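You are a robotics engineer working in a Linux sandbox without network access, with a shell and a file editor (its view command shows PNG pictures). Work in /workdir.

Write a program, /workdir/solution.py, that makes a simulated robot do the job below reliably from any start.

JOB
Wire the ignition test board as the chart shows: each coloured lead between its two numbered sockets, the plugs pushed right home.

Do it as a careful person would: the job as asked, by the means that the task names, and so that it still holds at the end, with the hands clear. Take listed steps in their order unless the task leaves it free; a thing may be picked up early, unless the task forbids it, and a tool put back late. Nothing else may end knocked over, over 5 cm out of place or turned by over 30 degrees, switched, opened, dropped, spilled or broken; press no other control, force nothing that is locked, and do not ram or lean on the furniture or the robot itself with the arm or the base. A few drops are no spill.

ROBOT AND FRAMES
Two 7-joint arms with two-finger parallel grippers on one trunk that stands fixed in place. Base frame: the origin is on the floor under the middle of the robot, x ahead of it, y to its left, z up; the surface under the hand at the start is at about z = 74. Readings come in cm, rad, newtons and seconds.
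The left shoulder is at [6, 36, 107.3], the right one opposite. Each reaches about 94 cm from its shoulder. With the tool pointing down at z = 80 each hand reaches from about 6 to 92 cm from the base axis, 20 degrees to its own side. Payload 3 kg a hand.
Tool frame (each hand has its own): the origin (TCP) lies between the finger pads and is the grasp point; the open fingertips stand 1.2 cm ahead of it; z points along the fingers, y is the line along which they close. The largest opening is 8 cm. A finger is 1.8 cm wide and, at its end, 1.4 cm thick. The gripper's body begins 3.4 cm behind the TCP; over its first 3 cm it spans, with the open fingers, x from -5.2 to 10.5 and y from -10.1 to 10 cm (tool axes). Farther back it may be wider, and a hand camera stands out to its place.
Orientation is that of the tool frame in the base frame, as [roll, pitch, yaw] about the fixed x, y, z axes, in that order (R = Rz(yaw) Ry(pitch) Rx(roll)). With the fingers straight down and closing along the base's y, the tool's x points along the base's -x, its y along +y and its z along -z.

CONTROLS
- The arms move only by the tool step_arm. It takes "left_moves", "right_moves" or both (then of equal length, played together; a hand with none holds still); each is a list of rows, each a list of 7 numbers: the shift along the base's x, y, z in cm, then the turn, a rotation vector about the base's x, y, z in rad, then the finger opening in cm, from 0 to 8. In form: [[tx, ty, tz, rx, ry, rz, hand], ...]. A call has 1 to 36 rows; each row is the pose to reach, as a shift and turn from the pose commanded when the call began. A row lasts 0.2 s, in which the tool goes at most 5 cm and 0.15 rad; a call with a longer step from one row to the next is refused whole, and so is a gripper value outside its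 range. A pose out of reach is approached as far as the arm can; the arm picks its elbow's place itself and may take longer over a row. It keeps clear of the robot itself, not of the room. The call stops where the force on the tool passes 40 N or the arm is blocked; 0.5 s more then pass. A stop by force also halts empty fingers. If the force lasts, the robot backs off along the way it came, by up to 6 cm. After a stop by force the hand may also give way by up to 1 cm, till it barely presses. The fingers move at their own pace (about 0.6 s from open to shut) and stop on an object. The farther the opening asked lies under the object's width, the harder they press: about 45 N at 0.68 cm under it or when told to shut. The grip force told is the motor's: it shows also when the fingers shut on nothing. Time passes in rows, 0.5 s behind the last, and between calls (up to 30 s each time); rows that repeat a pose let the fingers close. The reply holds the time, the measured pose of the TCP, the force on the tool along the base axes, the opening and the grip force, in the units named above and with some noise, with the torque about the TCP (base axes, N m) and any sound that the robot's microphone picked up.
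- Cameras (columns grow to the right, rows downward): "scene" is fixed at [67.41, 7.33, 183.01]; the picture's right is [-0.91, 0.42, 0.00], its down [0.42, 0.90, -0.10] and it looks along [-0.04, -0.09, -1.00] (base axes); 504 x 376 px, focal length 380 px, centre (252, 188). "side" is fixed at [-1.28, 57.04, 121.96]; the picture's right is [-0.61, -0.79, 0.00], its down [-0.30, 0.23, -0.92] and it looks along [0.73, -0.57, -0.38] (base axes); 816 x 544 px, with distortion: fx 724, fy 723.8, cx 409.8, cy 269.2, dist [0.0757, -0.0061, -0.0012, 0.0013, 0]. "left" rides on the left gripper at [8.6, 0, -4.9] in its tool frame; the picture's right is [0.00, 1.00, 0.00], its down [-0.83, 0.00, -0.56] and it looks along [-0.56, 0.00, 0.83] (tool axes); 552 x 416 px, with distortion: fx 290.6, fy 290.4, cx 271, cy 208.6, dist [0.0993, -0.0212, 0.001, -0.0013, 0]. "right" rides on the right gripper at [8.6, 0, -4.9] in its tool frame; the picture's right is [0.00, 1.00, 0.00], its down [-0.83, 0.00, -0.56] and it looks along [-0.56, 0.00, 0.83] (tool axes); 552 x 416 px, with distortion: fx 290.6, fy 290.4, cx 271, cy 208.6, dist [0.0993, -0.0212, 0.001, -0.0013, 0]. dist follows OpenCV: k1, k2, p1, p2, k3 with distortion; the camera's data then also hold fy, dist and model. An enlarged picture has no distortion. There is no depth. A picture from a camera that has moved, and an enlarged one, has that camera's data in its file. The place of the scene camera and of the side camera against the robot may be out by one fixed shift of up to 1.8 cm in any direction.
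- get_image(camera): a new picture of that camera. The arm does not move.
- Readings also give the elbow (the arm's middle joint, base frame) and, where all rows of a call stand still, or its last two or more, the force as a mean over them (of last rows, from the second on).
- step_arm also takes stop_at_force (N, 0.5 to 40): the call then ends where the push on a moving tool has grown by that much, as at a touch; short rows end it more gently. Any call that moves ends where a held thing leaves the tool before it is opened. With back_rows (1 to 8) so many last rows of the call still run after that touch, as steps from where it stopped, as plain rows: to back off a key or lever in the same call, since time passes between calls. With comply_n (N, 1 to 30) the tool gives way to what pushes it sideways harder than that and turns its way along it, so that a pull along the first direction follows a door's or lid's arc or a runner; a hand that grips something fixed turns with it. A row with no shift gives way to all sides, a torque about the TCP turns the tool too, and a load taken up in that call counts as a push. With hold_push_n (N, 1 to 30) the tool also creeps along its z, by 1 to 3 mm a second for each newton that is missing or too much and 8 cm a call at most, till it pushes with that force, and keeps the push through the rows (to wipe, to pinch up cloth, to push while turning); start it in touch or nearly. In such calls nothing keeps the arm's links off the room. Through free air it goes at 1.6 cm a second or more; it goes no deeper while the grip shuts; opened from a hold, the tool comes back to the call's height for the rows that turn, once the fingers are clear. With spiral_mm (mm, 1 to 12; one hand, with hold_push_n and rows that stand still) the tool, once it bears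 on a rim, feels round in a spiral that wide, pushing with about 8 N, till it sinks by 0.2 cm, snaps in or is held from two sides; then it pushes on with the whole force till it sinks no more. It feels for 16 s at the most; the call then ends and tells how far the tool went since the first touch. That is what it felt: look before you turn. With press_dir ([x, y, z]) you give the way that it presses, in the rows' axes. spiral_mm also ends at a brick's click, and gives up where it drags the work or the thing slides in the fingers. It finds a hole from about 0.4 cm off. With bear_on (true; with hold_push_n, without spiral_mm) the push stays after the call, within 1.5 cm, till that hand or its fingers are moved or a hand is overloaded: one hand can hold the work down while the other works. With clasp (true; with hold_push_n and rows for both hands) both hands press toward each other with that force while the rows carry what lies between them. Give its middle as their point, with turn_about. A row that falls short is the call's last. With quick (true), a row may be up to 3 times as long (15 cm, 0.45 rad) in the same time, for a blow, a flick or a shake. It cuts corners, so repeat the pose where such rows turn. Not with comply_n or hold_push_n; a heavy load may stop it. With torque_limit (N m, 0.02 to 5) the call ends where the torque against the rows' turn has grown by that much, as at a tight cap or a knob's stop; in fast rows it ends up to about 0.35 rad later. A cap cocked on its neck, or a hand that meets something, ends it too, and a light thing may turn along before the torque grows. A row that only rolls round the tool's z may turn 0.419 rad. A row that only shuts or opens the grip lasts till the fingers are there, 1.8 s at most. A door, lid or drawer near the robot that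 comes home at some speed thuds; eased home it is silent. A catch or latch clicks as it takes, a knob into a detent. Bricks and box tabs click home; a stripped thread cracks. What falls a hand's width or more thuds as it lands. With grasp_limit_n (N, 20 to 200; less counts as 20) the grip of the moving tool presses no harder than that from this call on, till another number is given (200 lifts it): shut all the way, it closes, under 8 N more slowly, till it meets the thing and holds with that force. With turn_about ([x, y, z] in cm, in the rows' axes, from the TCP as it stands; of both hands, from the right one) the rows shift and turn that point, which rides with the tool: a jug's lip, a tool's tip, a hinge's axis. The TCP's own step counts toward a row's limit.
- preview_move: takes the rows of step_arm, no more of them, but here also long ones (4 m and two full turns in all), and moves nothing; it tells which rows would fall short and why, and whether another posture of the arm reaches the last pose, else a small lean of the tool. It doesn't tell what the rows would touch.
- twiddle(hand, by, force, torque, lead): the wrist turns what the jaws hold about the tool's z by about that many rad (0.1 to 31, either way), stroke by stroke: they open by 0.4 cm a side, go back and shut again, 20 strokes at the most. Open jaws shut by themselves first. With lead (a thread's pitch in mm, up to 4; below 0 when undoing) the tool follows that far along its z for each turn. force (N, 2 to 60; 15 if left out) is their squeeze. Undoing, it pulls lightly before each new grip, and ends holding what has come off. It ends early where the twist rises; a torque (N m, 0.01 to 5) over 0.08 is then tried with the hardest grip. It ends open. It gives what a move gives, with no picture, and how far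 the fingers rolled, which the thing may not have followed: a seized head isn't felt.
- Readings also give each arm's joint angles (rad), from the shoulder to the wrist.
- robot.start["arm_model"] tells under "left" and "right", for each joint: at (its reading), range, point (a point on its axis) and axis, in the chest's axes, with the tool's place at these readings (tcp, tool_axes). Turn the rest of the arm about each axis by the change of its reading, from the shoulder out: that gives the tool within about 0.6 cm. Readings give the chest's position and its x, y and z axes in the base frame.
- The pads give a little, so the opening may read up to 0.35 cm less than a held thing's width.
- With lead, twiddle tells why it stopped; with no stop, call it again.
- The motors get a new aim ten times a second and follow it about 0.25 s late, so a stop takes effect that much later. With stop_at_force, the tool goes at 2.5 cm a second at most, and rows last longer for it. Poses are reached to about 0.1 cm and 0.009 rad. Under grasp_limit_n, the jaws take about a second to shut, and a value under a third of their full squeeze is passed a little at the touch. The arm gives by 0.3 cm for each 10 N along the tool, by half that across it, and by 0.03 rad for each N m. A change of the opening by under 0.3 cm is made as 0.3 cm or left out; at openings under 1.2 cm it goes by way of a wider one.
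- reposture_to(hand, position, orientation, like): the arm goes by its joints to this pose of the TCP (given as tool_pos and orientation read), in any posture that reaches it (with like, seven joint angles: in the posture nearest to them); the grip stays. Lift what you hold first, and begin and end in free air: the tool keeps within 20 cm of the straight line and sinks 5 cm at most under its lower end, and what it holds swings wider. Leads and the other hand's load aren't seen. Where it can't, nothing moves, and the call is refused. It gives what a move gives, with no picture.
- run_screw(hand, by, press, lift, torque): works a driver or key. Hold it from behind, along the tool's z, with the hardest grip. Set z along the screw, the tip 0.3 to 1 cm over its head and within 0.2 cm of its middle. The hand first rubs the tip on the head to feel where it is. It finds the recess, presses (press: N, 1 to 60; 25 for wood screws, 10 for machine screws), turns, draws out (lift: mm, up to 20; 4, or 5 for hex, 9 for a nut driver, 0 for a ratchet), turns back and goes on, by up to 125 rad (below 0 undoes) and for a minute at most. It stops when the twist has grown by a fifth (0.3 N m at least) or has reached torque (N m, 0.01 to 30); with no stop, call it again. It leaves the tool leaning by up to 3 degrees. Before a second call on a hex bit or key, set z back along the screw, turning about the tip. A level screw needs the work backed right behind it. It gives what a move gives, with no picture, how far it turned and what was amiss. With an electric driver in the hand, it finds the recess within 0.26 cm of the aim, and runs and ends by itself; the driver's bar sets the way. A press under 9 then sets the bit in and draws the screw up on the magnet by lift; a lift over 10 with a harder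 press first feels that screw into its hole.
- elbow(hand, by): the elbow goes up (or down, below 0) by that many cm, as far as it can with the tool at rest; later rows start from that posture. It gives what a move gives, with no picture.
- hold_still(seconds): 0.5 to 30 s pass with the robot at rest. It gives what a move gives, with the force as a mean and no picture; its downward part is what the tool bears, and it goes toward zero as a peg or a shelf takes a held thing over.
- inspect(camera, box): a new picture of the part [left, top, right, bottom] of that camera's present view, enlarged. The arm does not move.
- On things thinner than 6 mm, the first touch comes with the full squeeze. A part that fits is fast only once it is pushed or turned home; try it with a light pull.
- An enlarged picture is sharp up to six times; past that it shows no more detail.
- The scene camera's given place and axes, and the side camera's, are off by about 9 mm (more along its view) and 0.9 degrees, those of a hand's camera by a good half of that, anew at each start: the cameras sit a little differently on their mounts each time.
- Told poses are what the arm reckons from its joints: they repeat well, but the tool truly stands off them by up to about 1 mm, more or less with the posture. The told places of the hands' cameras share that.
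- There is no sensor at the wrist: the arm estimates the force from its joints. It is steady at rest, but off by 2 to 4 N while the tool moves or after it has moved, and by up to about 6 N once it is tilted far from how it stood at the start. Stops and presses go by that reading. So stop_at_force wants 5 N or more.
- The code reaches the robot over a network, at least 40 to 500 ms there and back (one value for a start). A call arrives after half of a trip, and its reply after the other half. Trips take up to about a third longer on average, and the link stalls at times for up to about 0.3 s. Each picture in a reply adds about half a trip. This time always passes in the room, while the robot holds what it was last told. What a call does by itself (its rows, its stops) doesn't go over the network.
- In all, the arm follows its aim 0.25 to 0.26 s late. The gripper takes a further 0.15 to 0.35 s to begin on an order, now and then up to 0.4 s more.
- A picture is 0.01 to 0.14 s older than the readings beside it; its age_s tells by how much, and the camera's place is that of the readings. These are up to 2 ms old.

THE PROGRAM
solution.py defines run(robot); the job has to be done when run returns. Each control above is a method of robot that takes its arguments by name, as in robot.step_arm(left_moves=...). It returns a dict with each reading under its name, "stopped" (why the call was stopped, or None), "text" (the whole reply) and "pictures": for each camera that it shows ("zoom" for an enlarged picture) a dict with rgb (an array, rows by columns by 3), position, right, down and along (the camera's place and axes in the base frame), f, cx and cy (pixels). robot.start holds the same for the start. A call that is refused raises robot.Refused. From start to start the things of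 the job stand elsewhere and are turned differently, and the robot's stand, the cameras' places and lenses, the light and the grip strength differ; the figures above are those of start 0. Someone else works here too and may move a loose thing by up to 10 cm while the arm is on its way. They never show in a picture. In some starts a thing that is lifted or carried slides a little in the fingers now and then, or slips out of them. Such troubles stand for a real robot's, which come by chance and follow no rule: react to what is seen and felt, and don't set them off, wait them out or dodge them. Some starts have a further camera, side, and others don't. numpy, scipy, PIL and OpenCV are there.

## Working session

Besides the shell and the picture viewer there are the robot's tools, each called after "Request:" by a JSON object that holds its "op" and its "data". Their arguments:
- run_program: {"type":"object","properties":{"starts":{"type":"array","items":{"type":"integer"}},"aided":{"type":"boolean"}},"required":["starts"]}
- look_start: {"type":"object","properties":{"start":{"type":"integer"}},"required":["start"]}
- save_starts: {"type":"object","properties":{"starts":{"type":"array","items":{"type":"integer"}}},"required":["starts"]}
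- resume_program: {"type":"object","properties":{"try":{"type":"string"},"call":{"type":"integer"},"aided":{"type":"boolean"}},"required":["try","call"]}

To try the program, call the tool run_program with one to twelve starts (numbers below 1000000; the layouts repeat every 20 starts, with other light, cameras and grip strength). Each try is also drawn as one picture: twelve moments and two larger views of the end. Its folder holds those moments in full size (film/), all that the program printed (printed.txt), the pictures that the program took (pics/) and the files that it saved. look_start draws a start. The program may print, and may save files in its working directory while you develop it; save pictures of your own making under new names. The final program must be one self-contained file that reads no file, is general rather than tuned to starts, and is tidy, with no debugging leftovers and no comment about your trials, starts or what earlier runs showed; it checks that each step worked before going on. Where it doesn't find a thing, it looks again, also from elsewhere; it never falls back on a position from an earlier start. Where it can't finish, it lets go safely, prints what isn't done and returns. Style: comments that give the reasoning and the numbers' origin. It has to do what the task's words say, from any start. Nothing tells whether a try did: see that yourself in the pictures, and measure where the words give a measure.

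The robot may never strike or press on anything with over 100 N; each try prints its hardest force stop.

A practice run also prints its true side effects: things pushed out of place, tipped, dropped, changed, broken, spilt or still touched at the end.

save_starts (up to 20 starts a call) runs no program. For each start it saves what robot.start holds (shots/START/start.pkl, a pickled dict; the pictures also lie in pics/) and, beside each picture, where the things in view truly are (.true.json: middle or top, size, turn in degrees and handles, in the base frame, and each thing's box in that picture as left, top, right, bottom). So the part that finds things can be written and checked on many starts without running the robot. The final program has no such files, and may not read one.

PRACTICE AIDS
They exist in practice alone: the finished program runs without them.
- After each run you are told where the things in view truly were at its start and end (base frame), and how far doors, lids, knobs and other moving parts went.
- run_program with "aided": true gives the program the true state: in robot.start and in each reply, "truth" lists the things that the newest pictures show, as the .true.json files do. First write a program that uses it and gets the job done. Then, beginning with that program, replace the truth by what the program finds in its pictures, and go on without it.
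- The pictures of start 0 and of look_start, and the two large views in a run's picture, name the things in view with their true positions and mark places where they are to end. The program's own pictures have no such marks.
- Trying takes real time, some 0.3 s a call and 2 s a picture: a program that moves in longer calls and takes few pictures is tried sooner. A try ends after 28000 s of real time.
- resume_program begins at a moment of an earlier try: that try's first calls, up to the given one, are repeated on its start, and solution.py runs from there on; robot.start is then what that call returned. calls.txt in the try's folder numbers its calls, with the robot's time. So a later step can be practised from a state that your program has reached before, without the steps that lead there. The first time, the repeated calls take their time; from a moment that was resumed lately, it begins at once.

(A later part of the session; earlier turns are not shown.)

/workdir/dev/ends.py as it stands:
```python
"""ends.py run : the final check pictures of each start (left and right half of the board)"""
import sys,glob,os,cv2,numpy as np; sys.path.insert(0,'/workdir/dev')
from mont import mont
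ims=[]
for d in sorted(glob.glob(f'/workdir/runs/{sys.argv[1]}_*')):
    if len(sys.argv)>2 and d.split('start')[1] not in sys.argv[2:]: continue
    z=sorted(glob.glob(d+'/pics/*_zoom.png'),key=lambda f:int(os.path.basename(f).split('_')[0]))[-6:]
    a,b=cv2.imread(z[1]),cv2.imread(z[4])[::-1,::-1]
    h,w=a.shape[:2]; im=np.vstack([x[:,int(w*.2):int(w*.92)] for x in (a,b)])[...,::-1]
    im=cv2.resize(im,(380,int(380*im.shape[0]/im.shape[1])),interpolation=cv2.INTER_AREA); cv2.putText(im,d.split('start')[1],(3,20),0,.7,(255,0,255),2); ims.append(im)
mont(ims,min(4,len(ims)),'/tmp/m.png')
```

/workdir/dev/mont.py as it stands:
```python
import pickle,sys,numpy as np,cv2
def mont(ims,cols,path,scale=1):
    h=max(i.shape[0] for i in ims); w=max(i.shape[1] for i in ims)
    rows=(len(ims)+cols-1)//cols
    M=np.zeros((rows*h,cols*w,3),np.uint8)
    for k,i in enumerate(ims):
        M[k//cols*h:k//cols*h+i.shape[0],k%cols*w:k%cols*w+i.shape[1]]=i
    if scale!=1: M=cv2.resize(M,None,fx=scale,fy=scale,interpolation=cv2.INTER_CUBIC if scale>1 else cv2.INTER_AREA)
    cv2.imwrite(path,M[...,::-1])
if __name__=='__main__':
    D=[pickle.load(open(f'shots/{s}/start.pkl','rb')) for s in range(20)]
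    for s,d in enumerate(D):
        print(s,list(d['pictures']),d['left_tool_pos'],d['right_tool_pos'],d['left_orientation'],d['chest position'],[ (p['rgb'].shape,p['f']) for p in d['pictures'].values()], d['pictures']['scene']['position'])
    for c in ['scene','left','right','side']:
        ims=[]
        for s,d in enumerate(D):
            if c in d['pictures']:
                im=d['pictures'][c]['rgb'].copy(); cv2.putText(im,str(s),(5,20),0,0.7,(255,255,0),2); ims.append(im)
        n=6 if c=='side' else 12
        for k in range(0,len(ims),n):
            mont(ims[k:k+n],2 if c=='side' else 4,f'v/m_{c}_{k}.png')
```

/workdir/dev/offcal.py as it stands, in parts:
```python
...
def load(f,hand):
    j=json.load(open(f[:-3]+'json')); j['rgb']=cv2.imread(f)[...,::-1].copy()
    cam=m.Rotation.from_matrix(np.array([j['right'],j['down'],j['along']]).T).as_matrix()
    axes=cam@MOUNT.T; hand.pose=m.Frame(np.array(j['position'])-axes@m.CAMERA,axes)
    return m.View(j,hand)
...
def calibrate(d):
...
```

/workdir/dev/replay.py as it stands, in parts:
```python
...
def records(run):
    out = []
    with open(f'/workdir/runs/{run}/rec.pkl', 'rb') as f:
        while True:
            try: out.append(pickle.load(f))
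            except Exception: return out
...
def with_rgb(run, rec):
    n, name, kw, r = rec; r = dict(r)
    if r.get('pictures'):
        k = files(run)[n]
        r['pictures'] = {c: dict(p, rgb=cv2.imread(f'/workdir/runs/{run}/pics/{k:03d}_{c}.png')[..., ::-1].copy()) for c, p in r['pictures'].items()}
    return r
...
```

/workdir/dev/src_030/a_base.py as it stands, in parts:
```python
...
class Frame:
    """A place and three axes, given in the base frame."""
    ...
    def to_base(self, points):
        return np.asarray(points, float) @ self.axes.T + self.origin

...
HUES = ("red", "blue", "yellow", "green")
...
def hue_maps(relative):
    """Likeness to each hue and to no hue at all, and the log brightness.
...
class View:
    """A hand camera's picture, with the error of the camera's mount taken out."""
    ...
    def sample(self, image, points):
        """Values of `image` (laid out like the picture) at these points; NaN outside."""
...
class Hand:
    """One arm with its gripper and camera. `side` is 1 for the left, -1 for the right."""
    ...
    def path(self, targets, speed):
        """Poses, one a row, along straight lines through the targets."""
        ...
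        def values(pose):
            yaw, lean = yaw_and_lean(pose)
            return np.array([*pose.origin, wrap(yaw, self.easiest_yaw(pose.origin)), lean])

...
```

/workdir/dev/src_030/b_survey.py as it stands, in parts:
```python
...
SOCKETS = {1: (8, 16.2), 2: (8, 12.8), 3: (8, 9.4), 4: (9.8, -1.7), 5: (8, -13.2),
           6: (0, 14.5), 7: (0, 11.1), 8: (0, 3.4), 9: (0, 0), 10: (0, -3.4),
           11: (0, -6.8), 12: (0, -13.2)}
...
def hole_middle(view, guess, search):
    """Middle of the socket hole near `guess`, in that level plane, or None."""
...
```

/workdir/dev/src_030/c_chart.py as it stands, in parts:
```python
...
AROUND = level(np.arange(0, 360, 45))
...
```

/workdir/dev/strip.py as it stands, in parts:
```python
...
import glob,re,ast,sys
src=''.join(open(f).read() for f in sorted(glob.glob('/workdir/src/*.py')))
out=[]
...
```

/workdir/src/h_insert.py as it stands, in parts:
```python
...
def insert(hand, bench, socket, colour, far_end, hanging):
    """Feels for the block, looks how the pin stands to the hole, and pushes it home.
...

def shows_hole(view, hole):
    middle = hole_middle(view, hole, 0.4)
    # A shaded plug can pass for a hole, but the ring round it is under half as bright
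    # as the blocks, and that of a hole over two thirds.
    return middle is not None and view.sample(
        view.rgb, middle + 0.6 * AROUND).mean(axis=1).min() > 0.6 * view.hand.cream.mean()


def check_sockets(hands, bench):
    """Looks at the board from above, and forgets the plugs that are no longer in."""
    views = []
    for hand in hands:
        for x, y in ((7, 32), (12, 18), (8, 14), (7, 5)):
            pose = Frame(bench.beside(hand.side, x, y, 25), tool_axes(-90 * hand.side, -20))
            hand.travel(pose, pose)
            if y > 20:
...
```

```bash
cd /workdir && cat > dev/chk2.py <<'E'
import sys,re,glob,os,pickle; sys.path.insert(0,'/workdir/dev')
from replay import *
import multiprocessing as mp
import offcal
m=offcal.m
COL={1:'red',8:'red',2:'blue',9:'blue',7:'yellow',5:'yellow',10:'green',12:'green',3:'white',6:'white',4:'black',11:'black'}
def feats(v,hole):
    mid=m.hole_middle(v,hole,.4)
    if mid is None: return None
    rel=v.sample(v.rgb,mid+.12*m.AROUND).mean(0)/v.hand.cream; hu,li=m.hue_maps(rel)
    ring=v.sample(v.rgb,mid+.6*m.AROUND).mean(1).min()/v.hand.cream.mean()
    return np.linalg.norm(mid-hole),max(float(hu[c]) for c in m.HUES),float(rel.mean()),float(ring),m.shows_hole(v,hole)
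def work(d):
    run=os.path.basename(d); out=[]
    if not os.path.exists(d+'/cal.pkl'):
        if os.path.exists(d+'/rec.pkl'): return []
        m.note=lambda *a:None
        hands,board,F=offcal.calibrate(d); Z=[f for f in F if f.endswith('zoom.png')]
        groups=[Z[-6:]]+([[f'{d}/pics/{n}_zoom.png' for n in (574,576,578,584,586,588)]] if '5006' in run else [])
        for g in groups:
            views=[offcal.load(f,hands['left' if k<3 else 'right']) for k,f in enumerate(g)]
            for s in COL: out.append((run,os.path.basename(g[0]),s,True,[feats(v,board.to_base((*m.SOCKETS[s],0))) for v in views]))
        return out
    recs=records(run); o,ax,err,cream,co,cax=pickle.load(open(d+'/cal.pkl','rb'))
    for l in open(d+'/my.txt'):
        k=re.match(r'\[(\d+) \d+s\] checked (.*)',l)
        if not k: continue
        n=int(k[1]); seated=eval(k[2]); views=[]
        for r in recs[max(0,n-22):n+1]:
            if r[1]=='inspect':
                h=r[2]['camera']; last=next(x[3] for x in recs[r[0]::-1] if 'left_tool_pos' in x[3])
                if last[h+'_tool_pos'][2]<96: continue
                hand=m.Hand.__new__(m.Hand); hand.name=h; hand.reading=last; hand.mount_error=np.array(err[h]); hand.cream=cream[h]
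                views.append(m.View(list(with_rgb(run,r)['pictures'].values())[0],hand))
        for s in COL:
            hole=m.Frame(o,ax).to_base((*m.SOCKETS[s],0))
            out.append((run,n,s,s in seated,[feats(v,hole) for v in views]))
    return out
if __name__=='__main__':
    with mp.Pool(6) as p: O=sum(p.map(work,sorted(sum([glob.glob(f'/workdir/runs/{r}_*') for r in sys.argv[1:]],[]))),[])
    pickle.dump(O,open('/tmp/chk2.pkl','wb'))
    I=[o for o in O if o[3]]; N=[o for o in O if not o[3]]; print(len(I),'seated',len(N),'empty')
    E=np.array([f for o in N for f in o[4] if f],float); print('empty, per view: offset hue light ring shows'); print(np.nanpercentile(E,[0,1,5,50,95,99,100],axis=0))
    print('views showing, per empty socket',np.bincount([sum(bool(f[4]) for f in o[4] if f) for o in N]))
    for o in N:
        if sum(bool(f[4]) for f in o[4] if f)<2: print('  E',*o[:3],[np.round(f,2).tolist() for f in o[4] if f])
    S=[(o[:3],f) for o in I for f in o[4] if f]; print(len(S),'spots on seated')
    for o,f in sorted(S,key=lambda x:-x[1][3])[:22]: print('  S',*o,np.round(f,2))
E
ls runs | cut -d_ -f1 | uniq -c | tail -12 | tr '\n' ' '; timeout 560 python3 dev/chk2.py 020 021 022 023 024 025 026 027 028 029 030 2>&1 | cut -c1-200 | tail -70
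```

```text
      4 019       6 020       6 021       6 022       6 023      12 024       6 025       4 026      12 027      12 028      12 029      12 030 822 seated 6 empty
empty, per view: offset hue light ring shows
[[0.027 0.    0.12  0.239 0.   ]
 [0.028 0.    0.121 0.239 0.   ]
 [0.033 0.    0.124 0.242 0.   ]
 [0.066 0.    0.15  0.907 1.   ]
 [0.166 0.    0.199 1.002 1.   ]
 [0.167 0.    0.202 1.025 1.   ]
 [0.167 0.    0.203 1.03  1.   ]]
views showing, per empty socket [3 0 0 3]
  E 020_start1039 673 5 [[0.16, 0.0, 0.16, 0.24, 0.0]]
  E 020_start1039 790 5 [[0.17, 0.0, 0.17, 0.25, 0.0]]
  E 028_start3000 574 1 []
57 spots on seated
  S 030_start5006 574_zoom.png 2 [0.36 1.   0.44 0.73 1.  ]
  S 027_start2019 570 4 [0.36 0.   0.16 0.51 0.  ]
  S 030_start5011 600_zoom.png 8 [0.15 1.   0.23 0.45 0.  ]
  S 030_start5006 574_zoom.png 9 [0.22 1.   0.26 0.45 0.  ]
  S 030_start5016 616_zoom.png 8 [0.33 0.92 0.18 0.44 0.  ]
  S 029_start4001 549 9 [0.28 1.   0.34 0.42 0.  ]
  S 030_start5016 616_zoom.png 9 [0.19 1.   0.22 0.42 0.  ]
  S 029_start4009 546 9 [0.1  1.   0.3  0.42 0.  ]
  S 027_start2009 547 8 [0.26 1.   0.23 0.42 0.  ]
  S 024_start1001 559 9 [0.24 1.   0.29 0.41 0.  ]
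  S 027_start2012 554 8 [0.34 1.   0.2  0.4  0.  ]
  S 029_start4010 537 8 [0.13 1.   0.29 0.39 0.  ]
  S 027_start2010 537 10 [0.03 1.   0.26 0.38 0.  ]
  S 024_start1007 588 9 [0.09 1.   0.26 0.37 0.  ]
  S 029_start4011 565 2 [0.25 0.48 0.24 0.37 0.  ]
  S 030_start5006 574_zoom.png 4 [0.12 0.64 0.2  0.37 0.  ]
  S 028_start3014 535 8 [0.24 0.18 0.29 0.36 0.  ]
  S 024_start1005 549 9 [0.19 1.   0.24 0.35 0.  ]
  S 027_start2018 550 8 [0.13 1.   0.26 0.35 0.  ]
  S 027_start2011 615 8 [0.13 1.   0.24 0.34 0.  ]
  S 024_start1000 574 1 [0.3  1.   0.22 0.34 0.  ]
  S 028_start3001 555 11 [0.02 0.   0.18 0.34 0.  ]
```

```bash
cd /workdir && cat > dev/chk3.py <<'E'
import sys,re,glob,os,pickle; sys.path.insert(0,'/workdir/dev')
from chk2 import *
def work(d):
    run=os.path.basename(d); out=[]
    try: recs=records(run); o,ax,err,cream,*_=pickle.load(open(d+'/cal.pkl','rb'))
    except Exception: return []
    for r in recs:
        if r[1]=='inspect' and r[0]>40:
            h=r[2]['camera']; last=next(x[3] for x in recs[r[0]::-1] if 'left_tool_pos' in x[3])
            if last[h+'_tool_pos'][2]<96 or last[h+'_width']<7: continue
            hand=m.Hand.__new__(m.Hand); hand.name=h; hand.reading=last; hand.mount_error=np.array(err[h]); hand.cream=cream[h]
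            try: v=m.View(list(with_rgb(run,r)['pictures'].values())[0],hand)
            except Exception: continue
            for s in COL:
                f=feats(v,m.Frame(o,ax).to_base((*m.SOCKETS[s],0)))
                if f and f[4]: out.append((run,r[0],s,*f))
    return out
if __name__=='__main__':
    with mp.Pool(6) as p: O=sum(p.map(work,sorted(sum([glob.glob(f'/workdir/runs/{r}_*') for r in sys.argv[1:]],[]))),[])
    E=np.array([o[3:] for o in O],float); print(len(E)); print(np.nanpercentile(E,[0,1,5,50,95,99,100],axis=0))
    for k in (3,4,5):
        for o in sorted(O,key=lambda o:-o[k])[:5]: print(k,*o[:3],np.round(o[3:],2))
E
timeout 560 python3 dev/chk3.py 013 014 015 016 017 018 019 020 021 022 023 2>&1 | cut -c1-200 | tail -40
```

```text
146
[[0.013 0.    0.083 0.647 1.   ]
 [0.017 0.    0.097 0.683 1.   ]
 [0.027 0.    0.106 0.718 1.   ]
 [0.076 0.    0.148 0.918 1.   ]
 [0.144 0.    0.252 1.032 1.   ]
 [0.236 0.    0.334 1.139 1.   ]
 [0.294 0.    0.345 1.159 1.   ]]
3 016_start1019 450 11 [0.29 0.   0.14 0.97 1.  ]
3 016_start1019 450 4 [0.24 0.   0.17 0.91 1.  ]
3 016_start1019 448 11 [0.24 0.   0.25 0.92 1.  ]
3 016_start1019 450 7 [0.2  0.   0.16 0.96 1.  ]
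3 016_start1019 448 4 [0.18 0.   0.13 0.88 1.  ]
4 013_start0 831 9 [0.08 0.   0.21 0.77 1.  ]
4 013_start0 833 9 [0.07 0.   0.12 0.71 1.  ]
4 013_start0 836 9 [0.02 0.   0.11 0.71 1.  ]
4 013_start0 838 9 [0.04 0.   0.11 0.71 1.  ]
4 013_start1 762 4 [0.06 0.   0.18 0.93 1.  ]
5 013_start9 705 4 [0.05 0.   0.34 1.   1.  ]
5 016_start1019 457 4 [0.1  0.   0.34 0.97 1.  ]
5 013_start9 1097 4 [0.1  0.   0.33 0.98 1.  ]
5 013_start15 815 4 [0.03 0.   0.31 0.97 1.  ]
5 013_start15 1463 4 [0.05 0.   0.29 0.95 1.  ]
```

```bash
cd /workdir && grep -n "def shows_hole" -A7 src/*.py | cut -c1-140; python3 - <<'E'
import glob
old='''def shows_hole(view, hole):
    middle = hole_middle(view, hole, 0.4)
    # A shaded plug can pass for a hole, but the ring round it is under half as bright
    # as the blocks, and that of a hole over two thirds.
    return middle is not None and view.sample(
        view.rgb, middle + 0.6 * AROUND).mean(axis=1).min() > 0.6 * view.hand.cream.mean()
'''
new='''def shows_hole(view, hole):
    """Whether the socket is seen to be empty.

    A shaded plug can pass for a hole, and so can the strip of one that shows beside a
    bright cord. But a hole lies within 0.3 cm of its surveyed place and has no hue, and
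    the ring round it is over two thirds as bright as the blocks (round a plug, under half).
    """
    middle = hole_middle(view, hole, 0.4)
    if middle is None or np.linalg.norm(middle - hole) > 0.3:
        return False
    inside, ring = (view.sample(view.rgb, middle + radius * AROUND) for radius in (0.12, 0.6))
    hues, _ = hue_maps(inside.mean(axis=0) / view.hand.cream)
    return (max(hues[colour] for colour in HUES) < 0.5
            and ring.mean(axis=1).min() > 0.6 * view.hand.cream.mean())
'''
n=0
for f in glob.glob('src/*.py'):
    s=open(f).read()
    if old in s: open(f,'w').write(s.replace(old,new)); n+=1
print(n)
E
python3 dev/offcal.py | cut -c1-60; timeout 280 python3 dev/chk3.py 013 014 015 016 017 018 019 020 021 022 023 2>&1 | head -1; timeout 280 python3 dev/chk2.py 024 027 028 029 030 2>&1 | grep "  S" | head -3
```

```text
src/h_insert.py:336:def shows_hole(view, hole):
src/h_insert.py-337-    middle = hole_middle(view, hole, 0.4)
src/h_insert.py-338-    # A shaded plug can pass for a hole, but the ring round it is under half as bright
src/h_insert.py-339-    # as the blocks, and that of a hole over two thirds.
src/h_insert.py-340-    return middle is not None and view.sample(
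src/h_insert.py-341-        view.rgb, middle + 0.6 * AROUND).mean(axis=1).min() > 0.6 * view.hand.cream.mean()
src/h_insert.py-342-
src/h_insert.py-343-
1
rough 0.767
[42.731  1.82  78.029] [(array([ 0.098,  0.475, -0.879,  0.0
[51.062 14.407 78.029]
574 0.77867925 False None [336.651 248.239]
576 0.42342463 False None [338.821 185.871]
578 0.5405363 False (array([-0.34 ,  0.106, -0.   ]), array(
584 nan False None [206.549 564.468]
586 nan False None [212.577 523.914]
588 nan False None [212.278 415.868]
146
  S 030_start5006 574_zoom.png 2 [0.36 1.   0.44 0.73 0.  ]
  S 027_start2019 570 4 [0.36 0.   0.16 0.51 0.  ]
  S 030_start5011 600_zoom.png 8 [0.15 1.   0.23 0.45 0.  ]
```

```bash
cd /workdir && python3 dev/strip.py solution.py && diff dev/final_030.py solution.py; awk 'length>100' solution.py | wc -l; grep -n "note(\|pickle\|open(" solution.py | head; cp solution.py dev/final_031.py; cp -r src dev/src_031
```

```text
1823 lines
1611a1612,1617
>     """Whether the socket is seen to be empty.
> 
>     A shaded plug can pass for a hole, and so can the strip of one that shows beside a
>     bright cord. But a hole lies within 0.3 cm of its surveyed place and has no hue, and
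>     the ring round it is over two thirds as bright as the blocks (round a plug, under half).
>     """
1613,1616c1619,1624
<     # A shaded plug can pass for a hole, but the ring round it is under half as bright
<     # as the blocks, and that of a hole over two thirds.
<     return middle is not None and view.sample(
<         view.rgb, middle + 0.6 * AROUND).mean(axis=1).min() > 0.6 * view.hand.cream.mean()
---
>     if middle is None or np.linalg.norm(middle - hole) > 0.3:
>         return False
>     inside, ring = (view.sample(view.rgb, middle + radius * AROUND) for radius in (0.12, 0.6))
>     hues, _ = hue_maps(inside.mean(axis=0) / view.hand.cream)
>     return (max(hues[colour] for colour in HUES) < 0.5
>             and ring.mean(axis=1).min() > 0.6 * view.hand.cream.mean())
0
```

Request:
{"op": "run_program", "data": {"starts": [6000,6001,6006,6007,6010,6013,6014,6017,6018,6009,6016,6008]}}

```text
start 6000: the program ran to its end; ended at 1209 s after 549 calls; force stops 0; side effects: none; picture: runs/031_start6000/film.png
truly, at the start (base frame, cm): red lead middle [58.0, 31.9, 74.3]; red plug middle [52.7, 21.2, 74.6], turned 167.0 degrees; red plug middle [57.8, 20.2, 74.6], turned 167.0 degrees; blue lead middle [64.4, 32.2, 74.3]; blue plug middle [66.7, 20.5, 74.6], turned 24.0 degrees; blue plug middle [71.5, 22.7, 74.6], turned 25.0 degrees; white lead middle [78.9, 35.0, 74.3]; white plug middle [78.5, 23.2, 74.6], turned -170.0 degrees; white plug middle [83.6, 24.2, 74.6], turned 10.0 degrees; yellow lead middle [61.5, -42.6, 74.3]; yellow plug middle [55.6, -32.3, 74.6], turned -163.0 degrees; yellow plug middle [60.6, -30.8, 74.6], turned 17.0 degrees; green lead middle [69.4, -43.7, 74.3]; green plug middle [68.2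, -32.0, 74.6], turned 173.0 degrees; green plug middle [73.4, -32.6, 74.6], turned -7.0 degrees; black lead middle [85.7, -42.6, 74.3]
truly, at the end (base frame, cm): red lead middle [65.6, 2.4, 80.8]; red plug middle [55.5, -1.4, 79.2], turned 52.0 degrees; red plug middle [63.5, 11.4, 79.2], turned 174.0 degrees; blue lead middle [65.5, 1.5, 79.8]; blue plug middle [55.5, -4.8, 79.2], turned -166.0 degrees; blue plug middle [63.5, 8.0, 79.2], turned -139.0 degrees; white lead middle [63.9, 12.8, 81.3]; white plug middle [63.5, 4.6, 79.2], turned -144.0 degrees; white plug middle [55.5, 9.7, 79.2], turned 32.0 degrees; yellow lead middle [63.8, -6.6, 82.3]; yellow plug middle [63.5, -18.0, 79.2], turned -24.0 degrees; yellow plug middle [55.5, 6.2, 79.2], turned -106.0 degrees; green lead middle [62.7, -13.1, 82.7]; green plug middle [55.5, -18.0, 79.2], turned -7.0 degrees; green plug middle [55.5, -8.2, 79.2], turned -149.0 degrees; black lead middle [66.4, -13.3, 82.0]
The chart says: {'red': [1, 8], 'blue': [2, 9], 'yellow': [5, 7], 'green': [10, 12], 'white': [3, 6], 'black': [4, 11]}
All twelve plugs are home.

start 6001: the program ran to its end; ended at 1078 s after 550 calls; force stops 0; side effects: none; picture: runs/031_start6001/film.png
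truly, at the start (base frame, cm): red lead middle [32.9, 32.0, 74.3]; red plug middle [30.6, 20.5, 74.6], turned -179.0 degrees; red plug middle [35.8, 20.6, 74.6], turned 2.0 degrees; blue lead middle [45.4, 36.0, 74.3]; blue plug middle [39.3, 25.9, 74.6], turned 162.0 degrees; blue plug middle [44.2, 24.3, 74.6], turned 161.0 degrees; white lead middle [57.3, 35.4, 74.3]; white plug middle [54.9, 23.8, 74.6], turned -179.0 degrees; white plug middle [60.1, 23.9, 74.6], turned 1.0 degrees; yellow lead middle [29.6, -42.5, 74.3]; yellow plug middle [30.3, -30.7, 74.6], turned 164.0 degrees; yellow plug middle [35.3, -32.1, 74.6], turned -16.0 degrees; green lead middle [40.9, -43.7, 74.3]; green plug middle [41.9, -32.0, 74.6], turned 163.0 degrees; green plug middle [46.8, -33.5, 74.6], turned -17.0 degrees; black lead middle [51.3, -39.8, 74.3]
truly, at the end (base frame, cm): red lead middle [40.5, 3.8, 80.5]; red plug middle [31.7, -0.9, 79.2], turned 66.0 degrees; red plug middle [38.6, 12.5, 79.2], turned -157.0 degrees; blue lead middle [41.6, 2.7, 79.9]; blue plug middle [32.0, -4.3, 79.2], turned -176.0 degrees; blue plug middle [38.9, 9.1, 79.2], turned -149.0 degrees; white lead middle [39.0, 13.4, 80.0]; white plug middle [30.8, 10.3, 79.2], turned -151.0 degrees; white plug middle [39.2, 5.7, 79.3], turned 5.0 degrees; yellow lead middle [40.1, -4.9, 81.5]; yellow plug middle [31.1, 6.8, 79.2], turned 35.0 degrees; yellow plug middle [41.1, -16.8, 79.2], turned -7.0 degrees; green lead middle [39.3, -11.9, 80.7]; green plug middle [32.3, -7.6, 79.2], turned 96.0 degrees; green plug middle [33.1, -17.4, 79.2], turned -16.0 degrees; black lead middle [42.3, -13.2, 81.6]
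The chart says: {'red': [1, 8], 'blue': [2, 9], 'yellow': [5, 7], 'green': [10, 12], 'white': [3, 6], 'black': [4, 11]}
All twelve plugs are home.

start 6006: the program ran to its end; ended at 1088 s after 533 calls; force stops 0; side effects: none; picture: runs/031_start6006/film.png
truly, at the start (base frame, cm): red lead middle [40.9, 41.4, 74.3]; red plug middle [42.6, 29.7, 74.6], turned -159.0 degrees; red plug middle [47.5, 31.6, 74.6], turned 21.0 degrees; blue lead middle [53.7, 41.6, 74.3]; blue plug middle [52.9, 29.8, 74.6], turned -172.0 degrees; blue plug middle [58.0, 30.6, 74.6], turned -172.0 degrees; white lead middle [65.3, 39.5, 74.3]; white plug middle [64.4, 27.7, 74.6], turned -172.0 degrees; white plug middle [69.5, 28.5, 74.6], turned 9.0 degrees; yellow lead middle [47.6, -35.8, 74.3]; yellow plug middle [42.2, -25.2, 74.6], turned 14.0 degrees; yellow plug middle [47.3, -24.1, 74.6], turned 12.0 degrees; green lead middle [54.2, -37.2, 74.3]; green plug middle [52.1, -25.9, 74.6], turned -179.0 degrees; green plug middle [57.1, -25.5, 74.6], turned 178.0 degrees; black lead middle [62.4, -36.8, 74.3]
truly, at the end (base frame, cm): red lead middle [53.2, 10.1, 80.2]; red plug middle [42.8, 5.2, 79.2], turned 177.0 degrees; red plug middle [51.0, 17.8, 79.2], turned -165.0 degrees; blue lead middle [52.8, 7.8, 80.0]; blue plug middle [42.7, 1.8, 79.2], turned 165.0 degrees; blue plug middle [50.9, 14.4, 79.2], turned -146.0 degrees; white lead middle [48.3, 19.2, 80.9]; white plug middle [43.0, 16.3, 79.2], turned 24.0 degrees; white plug middle [50.9, 11.0, 79.2], turned -112.0 degrees; yellow lead middle [51.3, 0.6, 82.2]; yellow plug middle [50.5, -11.6, 79.2], turned -6.0 degrees; yellow plug middle [42.9, 12.9, 79.2], turned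 -104.0 degrees; green lead middle [49.0, -9.6, 81.2]; green plug middle [42.7, -1.6, 79.2], turned 0.0 degrees; green plug middle [42.5, -11.4, 79.2], turned -21.0 degrees; black lead middle [53.7, -6.4, 81.9]
The chart says: {'red': [1, 8], 'blue': [2, 9], 'yellow': [5, 7], 'green': [10, 12], 'white': [3, 6], 'black': [4, 11]}
All twelve plugs are home.

start 6007: the program ran to its end; ended at 1155 s after 551 calls; force stops 0; side effects: none; picture: runs/031_start6007/film.png
truly, at the start (base frame, cm): red lead middle [31.8, 44.0, 74.4]; red plug middle [32.2, 31.8, 74.6], turned -171.0 degrees; red plug middle [35.7, 33.6, 74.6], turned -171.0 degrees; blue lead middle [38.7, 41.5, 74.3]; blue plug middle [43.2, 30.6, 74.6], turned 31.0 degrees; blue plug middle [47.5, 33.5, 74.6], turned 36.0 degrees; white lead middle [59.8, 44.0, 74.3]; white plug middle [55.9, 32.8, 74.6], turned 174.0 degrees; white plug middle [61.1, 32.2, 74.6], turned -6.0 degrees; yellow lead middle [34.6, -31.7, 74.3]; yellow plug middle [30.7, -20.5, 74.6], turned -174.0 degrees; yellow plug middle [35.9, -20.0, 74.6], turned 7.0 degrees; green lead middle [46.0, -33.4, 74.3]; green plug middle [42.8, -22.1, 74.6], turned -177.0 degrees; green plug middle [48.0, -21.8, 74.6], turned 3.0 degrees; black lead middle [53.4, -34.6, 74.3]
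truly, at the end (base frame, cm): red lead middle [41.7, 12.8, 80.1]; red plug middle [31.8, 8.6, 79.2], turned 177.0 degrees; red plug middle [40.0, 21.3, 79.2], turned 174.0 degrees; blue lead middle [42.0, 11.4, 79.8]; blue plug middle [31.8, 5.2, 79.2], turned 178.0 degrees; blue plug middle [40.0, 17.9, 79.2], turned -148.0 degrees; white lead middle [34.8, 22.9, 79.1]; white plug middle [32.0, 19.8, 79.2], turned -35.0 degrees; white plug middle [39.9, 14.5, 79.2], turned 6.0 degrees; yellow lead middle [40.3, 4.6, 81.4]; yellow plug middle [32.0, 16.3, 79.2], turned 35.0 degrees; yellow plug middle [39.6, -8.1, 79.2], turned -10.0 degrees; green lead middle [38.7, -4.4, 80.8]; green plug middle [31.6, -8.0, 79.2], turned -34.0 degrees; green plug middle [31.8, 1.9, 79.2], turned -153.0 degrees; black lead middle [42.5, -3.6, 82.5]
The chart says: {'red': [1, 8], 'blue': [2, 9], 'yellow': [5, 7], 'green': [10, 12], 'white': [3, 6], 'black': [4, 11]}
All twelve plugs are home.

start 6010: the program ran to its end; ended at 1048 s after 524 calls; force stops 0; side effects: none; picture: runs/031_start6010/film.png
truly, at the start (base frame, cm): red lead middle [42.7, 25.7, 74.4]; red plug middle [42.1, 13.8, 74.6], turned -174.0 degrees; red plug middle [46.6, 14.8, 74.6], turned -166.0 degrees; blue lead middle [47.4, 25.6, 74.3]; blue plug middle [51.9, 14.4, 74.6], turned -147.0 degrees; blue plug middle [56.0, 17.9, 74.6], turned -149.0 degrees; white lead middle [65.8, 27.6, 74.3]; white plug middle [60.9, 16.8, 74.6], turned 168.0 degrees; white plug middle [66.0, 15.7, 74.6], turned -12.0 degrees; yellow lead middle [46.6, -53.0, 74.3]; yellow plug middle [39.8, -43.4, 74.6], turned -157.0 degrees; yellow plug middle [44.6, -41.4, 74.6], turned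 23.0 degrees; green lead middle [56.6, -52.7, 74.3]; green plug middle [49.4, -43.4, 74.6], turned -154.0 degrees; green plug middle [54.0, -41.2, 74.6], turned 26.0 degrees; black lead middle [68.4, -51.8, 74.3]
truly, at the end (base frame, cm): red lead middle [52.3, -4.9, 80.9]; red plug middle [41.8, -8.8, 79.2], turned 173.0 degrees; red plug middle [50.4, 3.6, 79.2], turned 175.0 degrees; blue lead middle [51.7, -8.7, 80.9]; blue plug middle [41.6, -12.2, 79.2], turned 53.0 degrees; blue plug middle [50.2, 0.1, 79.2], turned -147.0 degrees; white lead middle [51.2, 4.3, 80.1]; white plug middle [42.3, 2.3, 79.2], turned -158.0 degrees; white plug middle [50.0, -3.2, 79.2], turned -122.0 degrees; yellow lead middle [50.6, -13.2, 82.1]; yellow plug middle [42.2, -1.1, 79.2], turned 17.0 degrees; yellow plug middle [48.9, -25.8, 79.2], turned -12.0 degrees; green lead middle [47.8, -20.6, 80.8]; green plug middle [41.5, -15.6, 79.2], turned 94.0 degrees; green plug middle [40.9, -25.4, 79.2], turned -9.0 degrees; black lead middle [52.0, -21.3, 82.7]
The chart says: {'red': [1, 8], 'blue': [2, 9], 'yellow': [5, 7], 'green': [10, 12], 'white': [3, 6], 'black': [4, 11]}
All twelve plugs are home.

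start 6013: the program ran to its end; ended at 1349 s after 558 calls; force stops 0; side effects: none; picture: runs/031_start6013/film.png
truly, at the start (base frame, cm): red lead middle [39.0, 29.3, 74.3]; red plug middle [38.0, 17.6, 74.6], turned -172.0 degrees; red plug middle [43.1, 18.3, 74.6], turned 8.0 degrees; blue lead middle [48.6, 29.1, 74.3]; blue plug middle [47.9, 17.3, 74.6], turned -171.0 degrees; blue plug middle [53.0, 18.1, 74.6], turned -171.0 degrees; white lead middle [64.0, 29.0, 74.3]; white plug middle [60.0, 17.9, 74.6], turned 173.0 degrees; white plug middle [65.1, 17.2, 74.6], turned -7.0 degrees; yellow lead middle [39.5, -44.3, 74.3]; yellow plug middle [34.3, -34.0, 74.6], turned -168.0 degrees; yellow plug middle [39.2, -32.3, 74.6], turned -168.0 degrees; green lead middle [42.9, -45.9, 74.3]; green plug middle [44.5, -33.7, 74.6], turned 173.0 degrees; green plug middle [48.7, -36.3, 74.6], turned 163.0 degrees; black lead middle [65.2, -45.4, 74.3]
truly, at the end (base frame, cm): red lead middle [45.1, 0.5, 80.8]; red plug middle [36.0, -3.2, 79.2], turned 25.0 degrees; red plug middle [43.7, 9.8, 79.2], turned -167.0 degrees; blue lead middle [46.3, -0.9, 80.4]; blue plug middle [43.8, 6.4, 79.2], turned -136.0 degrees; blue plug middle [36.1, -6.6, 79.2], turned -56.0 degrees; white lead middle [42.4, 10.2, 79.8]; white plug middle [35.7, 8.0, 79.2], turned -165.0 degrees; white plug middle [43.8, 3.0, 79.2], turned -65.0 degrees; yellow lead middle [44.3, -8.0, 82.6]; yellow plug middle [35.8, 4.5, 79.2], turned 33.0 degrees; yellow plug middle [44.3, -19.6, 79.2], turned -25.0 degrees; green lead middle [43.0, -17.2, 81.7]; green plug middle [36.1, -10.0, 79.2], turned 66.0 degrees; green plug middle [36.3, -19.8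, 79.2], turned -24.0 degrees; black lead middle [45.7, -16.4, 81.5]
The chart says: {'red': [1, 8], 'blue': [2, 9], 'yellow': [5, 7], 'green': [10, 12], 'white': [3, 6], 'black': [4, 11]}
All twelve plugs are home.

start 6014: the program ran to its end; ended at 1105 s after 534 calls; force stops 0; side effects: none; picture: runs/031_start6014/film.png
truly, at the start (base frame, cm): red lead middle [36.0, 38.4, 74.5]; red plug middle [29.5, 28.8, 74.6], turned -27.0 degrees; red plug middle [33.9, 26.8, 74.6], turned -29.0 degrees; blue lead middle [38.4, 36.2, 74.4]; blue plug middle [41.8, 24.7, 74.6], turned -149.0 degrees; blue plug middle [46.2, 27.5, 74.6], turned -154.0 degrees; white lead middle [49.9, 38.6, 74.3]; white plug middle [51.0, 26.9, 74.6], turned -162.0 degrees; white plug middle [55.9, 28.5, 74.6], turned 18.0 degrees; yellow lead middle [29.6, -38.1, 74.3]; yellow plug middle [30.4, -26.4, 74.6], turned 163.0 degrees; yellow plug middle [35.4, -27.8, 74.6], turned -16.0 degrees; green lead middle [47.6, -35.6, 74.3]; green plug middle [41.9, -25.4, 74.6], turned -162.0 degrees; green plug middle [46.8, -23.8, 74.6], turned 18.0 degrees; black lead middle [55.0, -36.2, 74.3]
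truly, at the end (base frame, cm): red lead middle [42.3, 8.2, 80.1]; red plug middle [32.2, 3.6, 79.2], turned 161.0 degrees; red plug middle [40.2, 16.3, 79.2], turned -167.0 degrees; blue lead middle [42.7, 6.4, 80.7]; blue plug middle [32.2, 0.2, 79.2], turned 158.0 degrees; blue plug middle [40.2, 12.9, 79.2], turned -151.0 degrees; white lead middle [40.8, 17.1, 79.3]; white plug middle [32.2, 14.8, 79.2], turned -146.0 degrees; white plug middle [40.2, 9.6, 79.2], turned -109.0 degrees; yellow lead middle [41.1, -0.7, 81.7]; yellow plug middle [32.2, 11.3, 79.2], turned 34.0 degrees; yellow plug middle [40.1, -13.0, 79.2], turned -15.0 degrees; green lead middle [39.4, -9.4, 81.4]; green plug middle [32.1, -13.0, 79.2], turned -24.0 degrees; green plug middle [32.1, -3.1, 79.2], turned -23.0 degrees; black lead middle [43.8, -5.6, 82.0]
The chart says: {'red': [1, 8], 'blue': [2, 9], 'yellow': [5, 7], 'green': [10, 12], 'white': [3, 6], 'black': [4, 11]}
All twelve plugs are home.

start 6017: the program ran to its end; ended at 1381 s after 566 calls; force stops 0; side effects: none; picture: runs/031_start6017/film.png
truly, at the start (base frame, cm): red lead middle [34.4, 29.5, 74.3]; red plug middle [28.9, 19.1, 74.6], turned 165.0 degrees; red plug middle [33.9, 17.7, 74.6], turned -15.0 degrees; blue lead middle [42.9, 29.9, 74.3]; blue plug middle [40.7, 18.2, 74.6], turned -178.0 degrees; blue plug middle [45.9, 18.5, 74.6], turned -178.0 degrees; white lead middle [59.3, 30.5, 74.3]; white plug middle [51.8, 21.4, 74.6], turned 153.0 degrees; white plug middle [56.5, 19.1, 74.6], turned -26.0 degrees; yellow lead middle [29.9, -45.9, 74.3]; yellow plug middle [31.4, -34.2, 74.6], turned 160.0 degrees; yellow plug middle [36.3, -36.0, 74.6], turned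 -20.0 degrees; green lead middle [43.0, -48.4, 74.3]; green plug middle [41.0, -36.8, 74.6], turned 177.0 degrees; green plug middle [46.2, -37.1, 74.6], turned -3.0 degrees; black lead middle [53.5, -44.6, 74.3]
truly, at the end (base frame, cm): red lead middle [44.1, 1.1, 80.9]; red plug middle [33.7, -3.8, 79.2], turned 115.0 degrees; red plug middle [41.6, 9.0, 79.2], turned -158.0 degrees; blue lead middle [44.1, -1.6, 80.8]; blue plug middle [33.7, -7.2, 79.2], turned 152.0 degrees; blue plug middle [41.7, 5.6, 79.2], turned -148.0 degrees; white lead middle [42.1, 10.3, 80.5]; white plug middle [33.7, 7.3, 79.2], turned -137.0 degrees; white plug middle [41.7, 2.2, 79.2], turned -3.0 degrees; yellow lead middle [42.0, -8.4, 82.6]; yellow plug middle [33.7, 3.9, 79.2], turned 39.0 degrees; yellow plug middle [41.8, -20.4, 79.2], turned -10.0 degrees; green lead middle [38.0, -19.7, 80.2]; green plug middle [33.8, -10.6, 79.2], turned 93.0 degrees; green plug middle [33.7, -20.4, 79.2], turned -145.0 degrees; black lead middle [43.0, -17.3, 81.5]
The chart says: {'red': [1, 8], 'blue': [2, 9], 'yellow': [5, 7], 'green': [10, 12], 'white': [3, 6], 'black': [4, 11]}
black lead: the black plug is not where it was seen
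black lead: the black plug is not where it was seen
All twelve plugs are home.

start 6018: the program ran to its end; ended at 1483 s after 619 calls; force stops 1, the hardest at 40 N; side effects: none; picture: runs/031_start6018/film.png
truly, at the start (base frame, cm): red lead middle [47.0, 30.0, 74.3]; red plug middle [45.5, 18.4, 74.6], turned -175.0 degrees; red plug middle [50.7, 18.8, 74.6], turned 5.0 degrees; blue lead middle [57.3, 32.8, 74.4]; blue plug middle [54.1, 20.9, 74.6], turned 175.0 degrees; blue plug middle [59.4, 21.7, 74.6], turned -178.0 degrees; white lead middle [62.1, 27.5, 74.3]; white plug middle [63.9, 15.8, 74.6], turned 20.0 degrees; white plug middle [68.7, 17.7, 74.6], turned 22.0 degrees; yellow lead middle [42.6, -46.2, 74.2]; yellow plug middle [46.8, -35.1, 74.6], turned -34.0 degrees; yellow plug middle [51.2, -38.0, 74.6], turned -34.0 degrees; green lead middle [57.8, -43.7, 74.3]; green plug middle [58.4, -31.9, 74.6], turned 164.0 degrees; green plug middle [63.4, -33.3, 74.6], turned -16.0 degrees; black lead middle [73.0, -46.1, 74.3]
truly, at the end (base frame, cm): red lead middle [50.9, 6.2, 82.1]; red plug middle [53.3, 7.1, 79.2], turned -152.0 degrees; red plug middle [44.9, -5.5, 79.2], turned -76.0 degrees; blue lead middle [55.3, -2.7, 80.8]; blue plug middle [53.2, 3.7, 79.2], turned -151.0 degrees; blue plug middle [44.9, -8.9, 79.2], turned -45.0 degrees; white lead middle [53.5, 8.2, 79.8]; white plug middle [45.3, 5.7, 79.2], turned -151.0 degrees; white plug middle [53.1, 0.3, 79.2], turned -6.0 degrees; yellow lead middle [53.5, -9.4, 81.6]; yellow plug middle [52.5, -22.3, 79.2], turned 120.0 degrees; yellow plug middle [45.2, 2.2, 79.2], turned -95.0 degrees; green lead middle [49.9, -18.6, 79.4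]; green plug middle [44.6, -22.1, 79.2], turned -17.0 degrees; green plug middle [44.8, -12.2, 79.2], turned -176.0 degrees; black lead middle [55.2, -18.2, 82.4]
The chart says: {'red': [1, 8], 'blue': [2, 9], 'yellow': [5, 7], 'green': [10, 12], 'white': [3, 6], 'black': [4, 11]}
green lead: right hand: stopped in row 6 (right hand): the held thing left the tool; the commanded pose is now the measured one
green lead: something was under the fingers
yellow lead: there is no room at socket 5 with the plug held like this
All twelve plugs are home.

start 6009: the program ran to its end; ended at 1237 s after 533 calls; force stops 0; side effects: none; picture: runs/031_start6009/film.png
truly, at the start (base frame, cm): red lead middle [42.5, 32.7, 74.2]; red plug middle [43.1, 20.9, 74.6], turned -164.0 degrees; red plug middle [48.1, 22.3, 74.6], turned 16.0 degrees; blue lead middle [60.1, 33.1, 74.3]; blue plug middle [54.4, 23.0, 74.6], turned 162.0 degrees; blue plug middle [59.2, 21.2, 74.6], turned 167.0 degrees; white lead middle [67.1, 38.2, 74.3]; white plug middle [65.5, 26.5, 74.6], turned 178.0 degrees; white plug middle [70.4, 26.9, 74.6], turned 7.0 degrees; yellow lead middle [49.3, -40.4, 74.3]; yellow plug middle [44.1, -29.9, 74.6], turned -166.0 degrees; yellow plug middle [49.1, -28.5, 74.6], turned -171.0 degrees; green lead middle [56.0, -41.9, 74.3]; green plug middle [58.4, -30.6, 74.6], turned 159.0 degrees; green plug middle [63.1, -32.4, 74.6], turned 154.0 degrees; black lead middle [74.2, -40.8, 74.3]
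truly, at the end (base frame, cm): red lead middle [55.3, 5.5, 79.8]; red plug middle [45.4, -0.2, 79.2], turned -169.0 degrees; red plug middle [53.0, 12.8, 79.2], turned -153.0 degrees; blue lead middle [55.5, 3.2, 80.3]; blue plug middle [53.1, 9.5, 79.2], turned -129.0 degrees; blue plug middle [45.5, -3.6, 79.2], turned -106.0 degrees; white lead middle [53.8, 14.0, 80.3]; white plug middle [45.1, 10.9, 79.2], turned -142.0 degrees; white plug middle [53.3, 6.1, 79.2], turned -111.0 degrees; yellow lead middle [53.9, -4.3, 81.4]; yellow plug middle [45.2, 7.5, 79.2], turned 28.0 degrees; yellow plug middle [54.0, -16.5, 79.2], turned 4.0 degrees; green lead middle [52.2, -11.5, 80.6]; green plug middle [45.6, -7.0, 79.2], turned 92.0 degrees; green plug middle [46.0, -16.8, 79.2], turned -25.0 degrees; black lead middle [56.8, -11.3, 82.1]
The chart says: {'red': [1, 8], 'blue': [2, 9], 'yellow': [5, 7], 'green': [10, 12], 'white': [3, 6], 'black': [4, 11]}
All twelve plugs are home.

start 6016: the program ran to its end; ended at 1225 s after 566 calls; force stops 0; side effects: none; picture: runs/031_start6016/film.png
truly, at the start (base frame, cm): red lead middle [43.9, 40.6, 74.3]; red plug middle [37.8, 30.6, 74.6], turned 161.0 degrees; red plug middle [42.5, 28.9, 74.6], turned 167.0 degrees; blue lead middle [48.8, 38.6, 74.4]; blue plug middle [50.3, 26.8, 74.6], turned 15.0 degrees; blue plug middle [53.9, 28.4, 74.6], turned 10.0 degrees; white lead middle [65.8, 40.1, 74.3]; white plug middle [61.6, 29.0, 74.6], turned 172.0 degrees; white plug middle [66.8, 28.3, 74.6], turned -8.0 degrees; yellow lead middle [34.4, -37.4, 74.3]; yellow plug middle [33.8, -25.6, 74.6], turned 170.0 degrees; yellow plug middle [38.9, -26.5, 74.6], turned -9.0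 degrees; green lead middle [47.2, -38.1, 74.3]; green plug middle [45.1, -26.5, 74.6], turned 177.0 degrees; green plug middle [50.3, -26.8, 74.6], turned -3.0 degrees; black lead middle [55.8, -34.4, 74.3]
truly, at the end (base frame, cm): red lead middle [45.7, 10.4, 80.0]; red plug middle [35.8, 5.7, 79.2], turned 137.0 degrees; red plug middle [43.6, 18.7, 79.2], turned -160.0 degrees; blue lead middle [46.0, 8.3, 81.0]; blue plug middle [43.6, 15.3, 79.2], turned 53.0 degrees; blue plug middle [35.9, 2.4, 79.2], turned -101.0 degrees; white lead middle [44.4, 18.9, 80.0]; white plug middle [43.7, 11.9, 79.2], turned 112.0 degrees; white plug middle [35.6, 16.9, 79.2], turned -146.0 degrees; yellow lead middle [45.0, 2.1, 82.1]; yellow plug middle [35.7, 13.4, 79.2], turned 35.0 degrees; yellow plug middle [44.1, -10.7, 79.2], turned -7.0 degrees; green lead middle [43.4, -7.1, 81.5]; green plug middle [36.1, -10.9, 79.2], turned -16.0 degrees; green plug middle [35.9, -1.0, 79.2], turned -55.0 degrees; black lead middle [46.8, -6.1, 82.7]
The chart says: {'red': [1, 8], 'blue': [2, 9], 'yellow': [5, 7], 'green': [10, 12], 'white': [3, 6], 'black': [4, 11]}
blue lead: something was under the fingers
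All twelve plugs are home.

start 6008: the program ran to its end; ended at 1133 s after 541 calls; force stops 0; side effects: none; picture: runs/031_start6008/film.png
truly, at the start (base frame, cm): red lead middle [30.1, 25.1, 74.3]; red plug middle [34.7, 14.2, 74.6], turned 11.0 degrees; blue lead middle [46.0, 21.5, 74.3]; blue plug middle [42.4, 10.3, 74.6], turned 175.0 degrees; blue plug middle [47.6, 9.8, 74.6], turned -4.0 degrees; white lead middle [53.2, 28.9, 74.3]; white plug middle [49.0, 17.8, 74.6], turned 173.0 degrees; white plug middle [54.2, 17.1, 74.6], turned -8.0 degrees; yellow lead middle [34.1, -52.8, 74.3]; yellow plug middle [28.8, -42.3, 74.6], turned -166.0 degrees; yellow plug middle [33.8, -41.0, 74.6], turned 15.0 degrees; green lead middle [48.1, -50.1, 74.5]; green plug middle [42.1, -40.4, 74.6], turned -167.0 degrees; green plug middle [46.4, -38.3, 74.6], turned 15.0 degrees; black lead middle [51.3, -50.1, 74.3]; black plug middle [50.8, -38.3, 74.6], turned 175.0 degrees
truly, at the end (base frame, cm): red lead middle [42.3, -6.0, 80.1]; red plug middle [32.3, -10.6, 79.2], turned 174.0 degrees; red plug middle [40.7, 2.0, 79.2], turned -174.0 degrees; blue lead middle [42.5, -7.6, 80.5]; blue plug middle [40.6, -1.4, 79.2], turned -146.0 degrees; blue plug middle [32.2, -13.9, 79.2], turned -72.0 degrees; white lead middle [42.8, 0.6, 80.5]; white plug middle [32.7, 0.6, 79.2], turned -163.0 degrees; white plug middle [40.5, -4.8, 79.2], turned 16.0 degrees; yellow lead middle [40.8, -14.5, 81.5]; yellow plug middle [32.6, -2.9, 79.2], turned 32.0 degrees; yellow plug middle [39.9, -27.4, 79.2], turned -10.0 degrees; green lead middle [37.1, -23.7, 80.1]; green plug middle [31.9, -27.1, 79.2], turned -170.0 degrees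; green plug middle [32.1, -17.3, 79.2], turned -116.0 degrees; black lead middle [37.1, -25.0, 82.0]
The chart says: {'red': [1, 8], 'blue': [2, 9], 'yellow': [5, 7], 'green': [10, 12], 'white': [3, 6], 'black': [4, 11]}
All twelve plugs are home.
```

```bash
cd /workdir && python3 dev/ends.py 031 && cp /tmp/m.png /tmp/ends.png; grep -v -E "^[0-9]+ [0-9.]+ s (step_arm|get_image|inspect|preview_move|elbow|reposture_to|hold_still)$" runs/031_start6018/calls.txt | head; python3 - <<'E'
import cv2,sys,glob,os,numpy as np
sys.path.insert(0,'dev')
from mont import mont
d='runs/031_start6001/pics/'
z=sorted(glob.glob(d+'*_zoom.png'),key=lambda f:int(os.path.basename(f).split('_')[0]))[2:-6]
print([os.path.basename(f)[:3] for f in z])
ims=[]
for f in z[:14]:
    im=cv2.imread(f)[...,::-1].copy(); im=cv2.resize(im,(400,300),interpolation=cv2.INTER_AREA); cv2.putText(im,os.path.basename(f)[:3],(3,20),0,.6,(255,0,255),2); ims.append(im)
mont(ims,4,'/tmp/m.png')
E
```

```text
['092', '099', '141', '147', '185', '190', '226', '232', '285', '291', '327', '333', '372', '376', '412', '418', '453', '459', '493', '499', '534', '540', '574', '581']
```

View /tmp/ends.png

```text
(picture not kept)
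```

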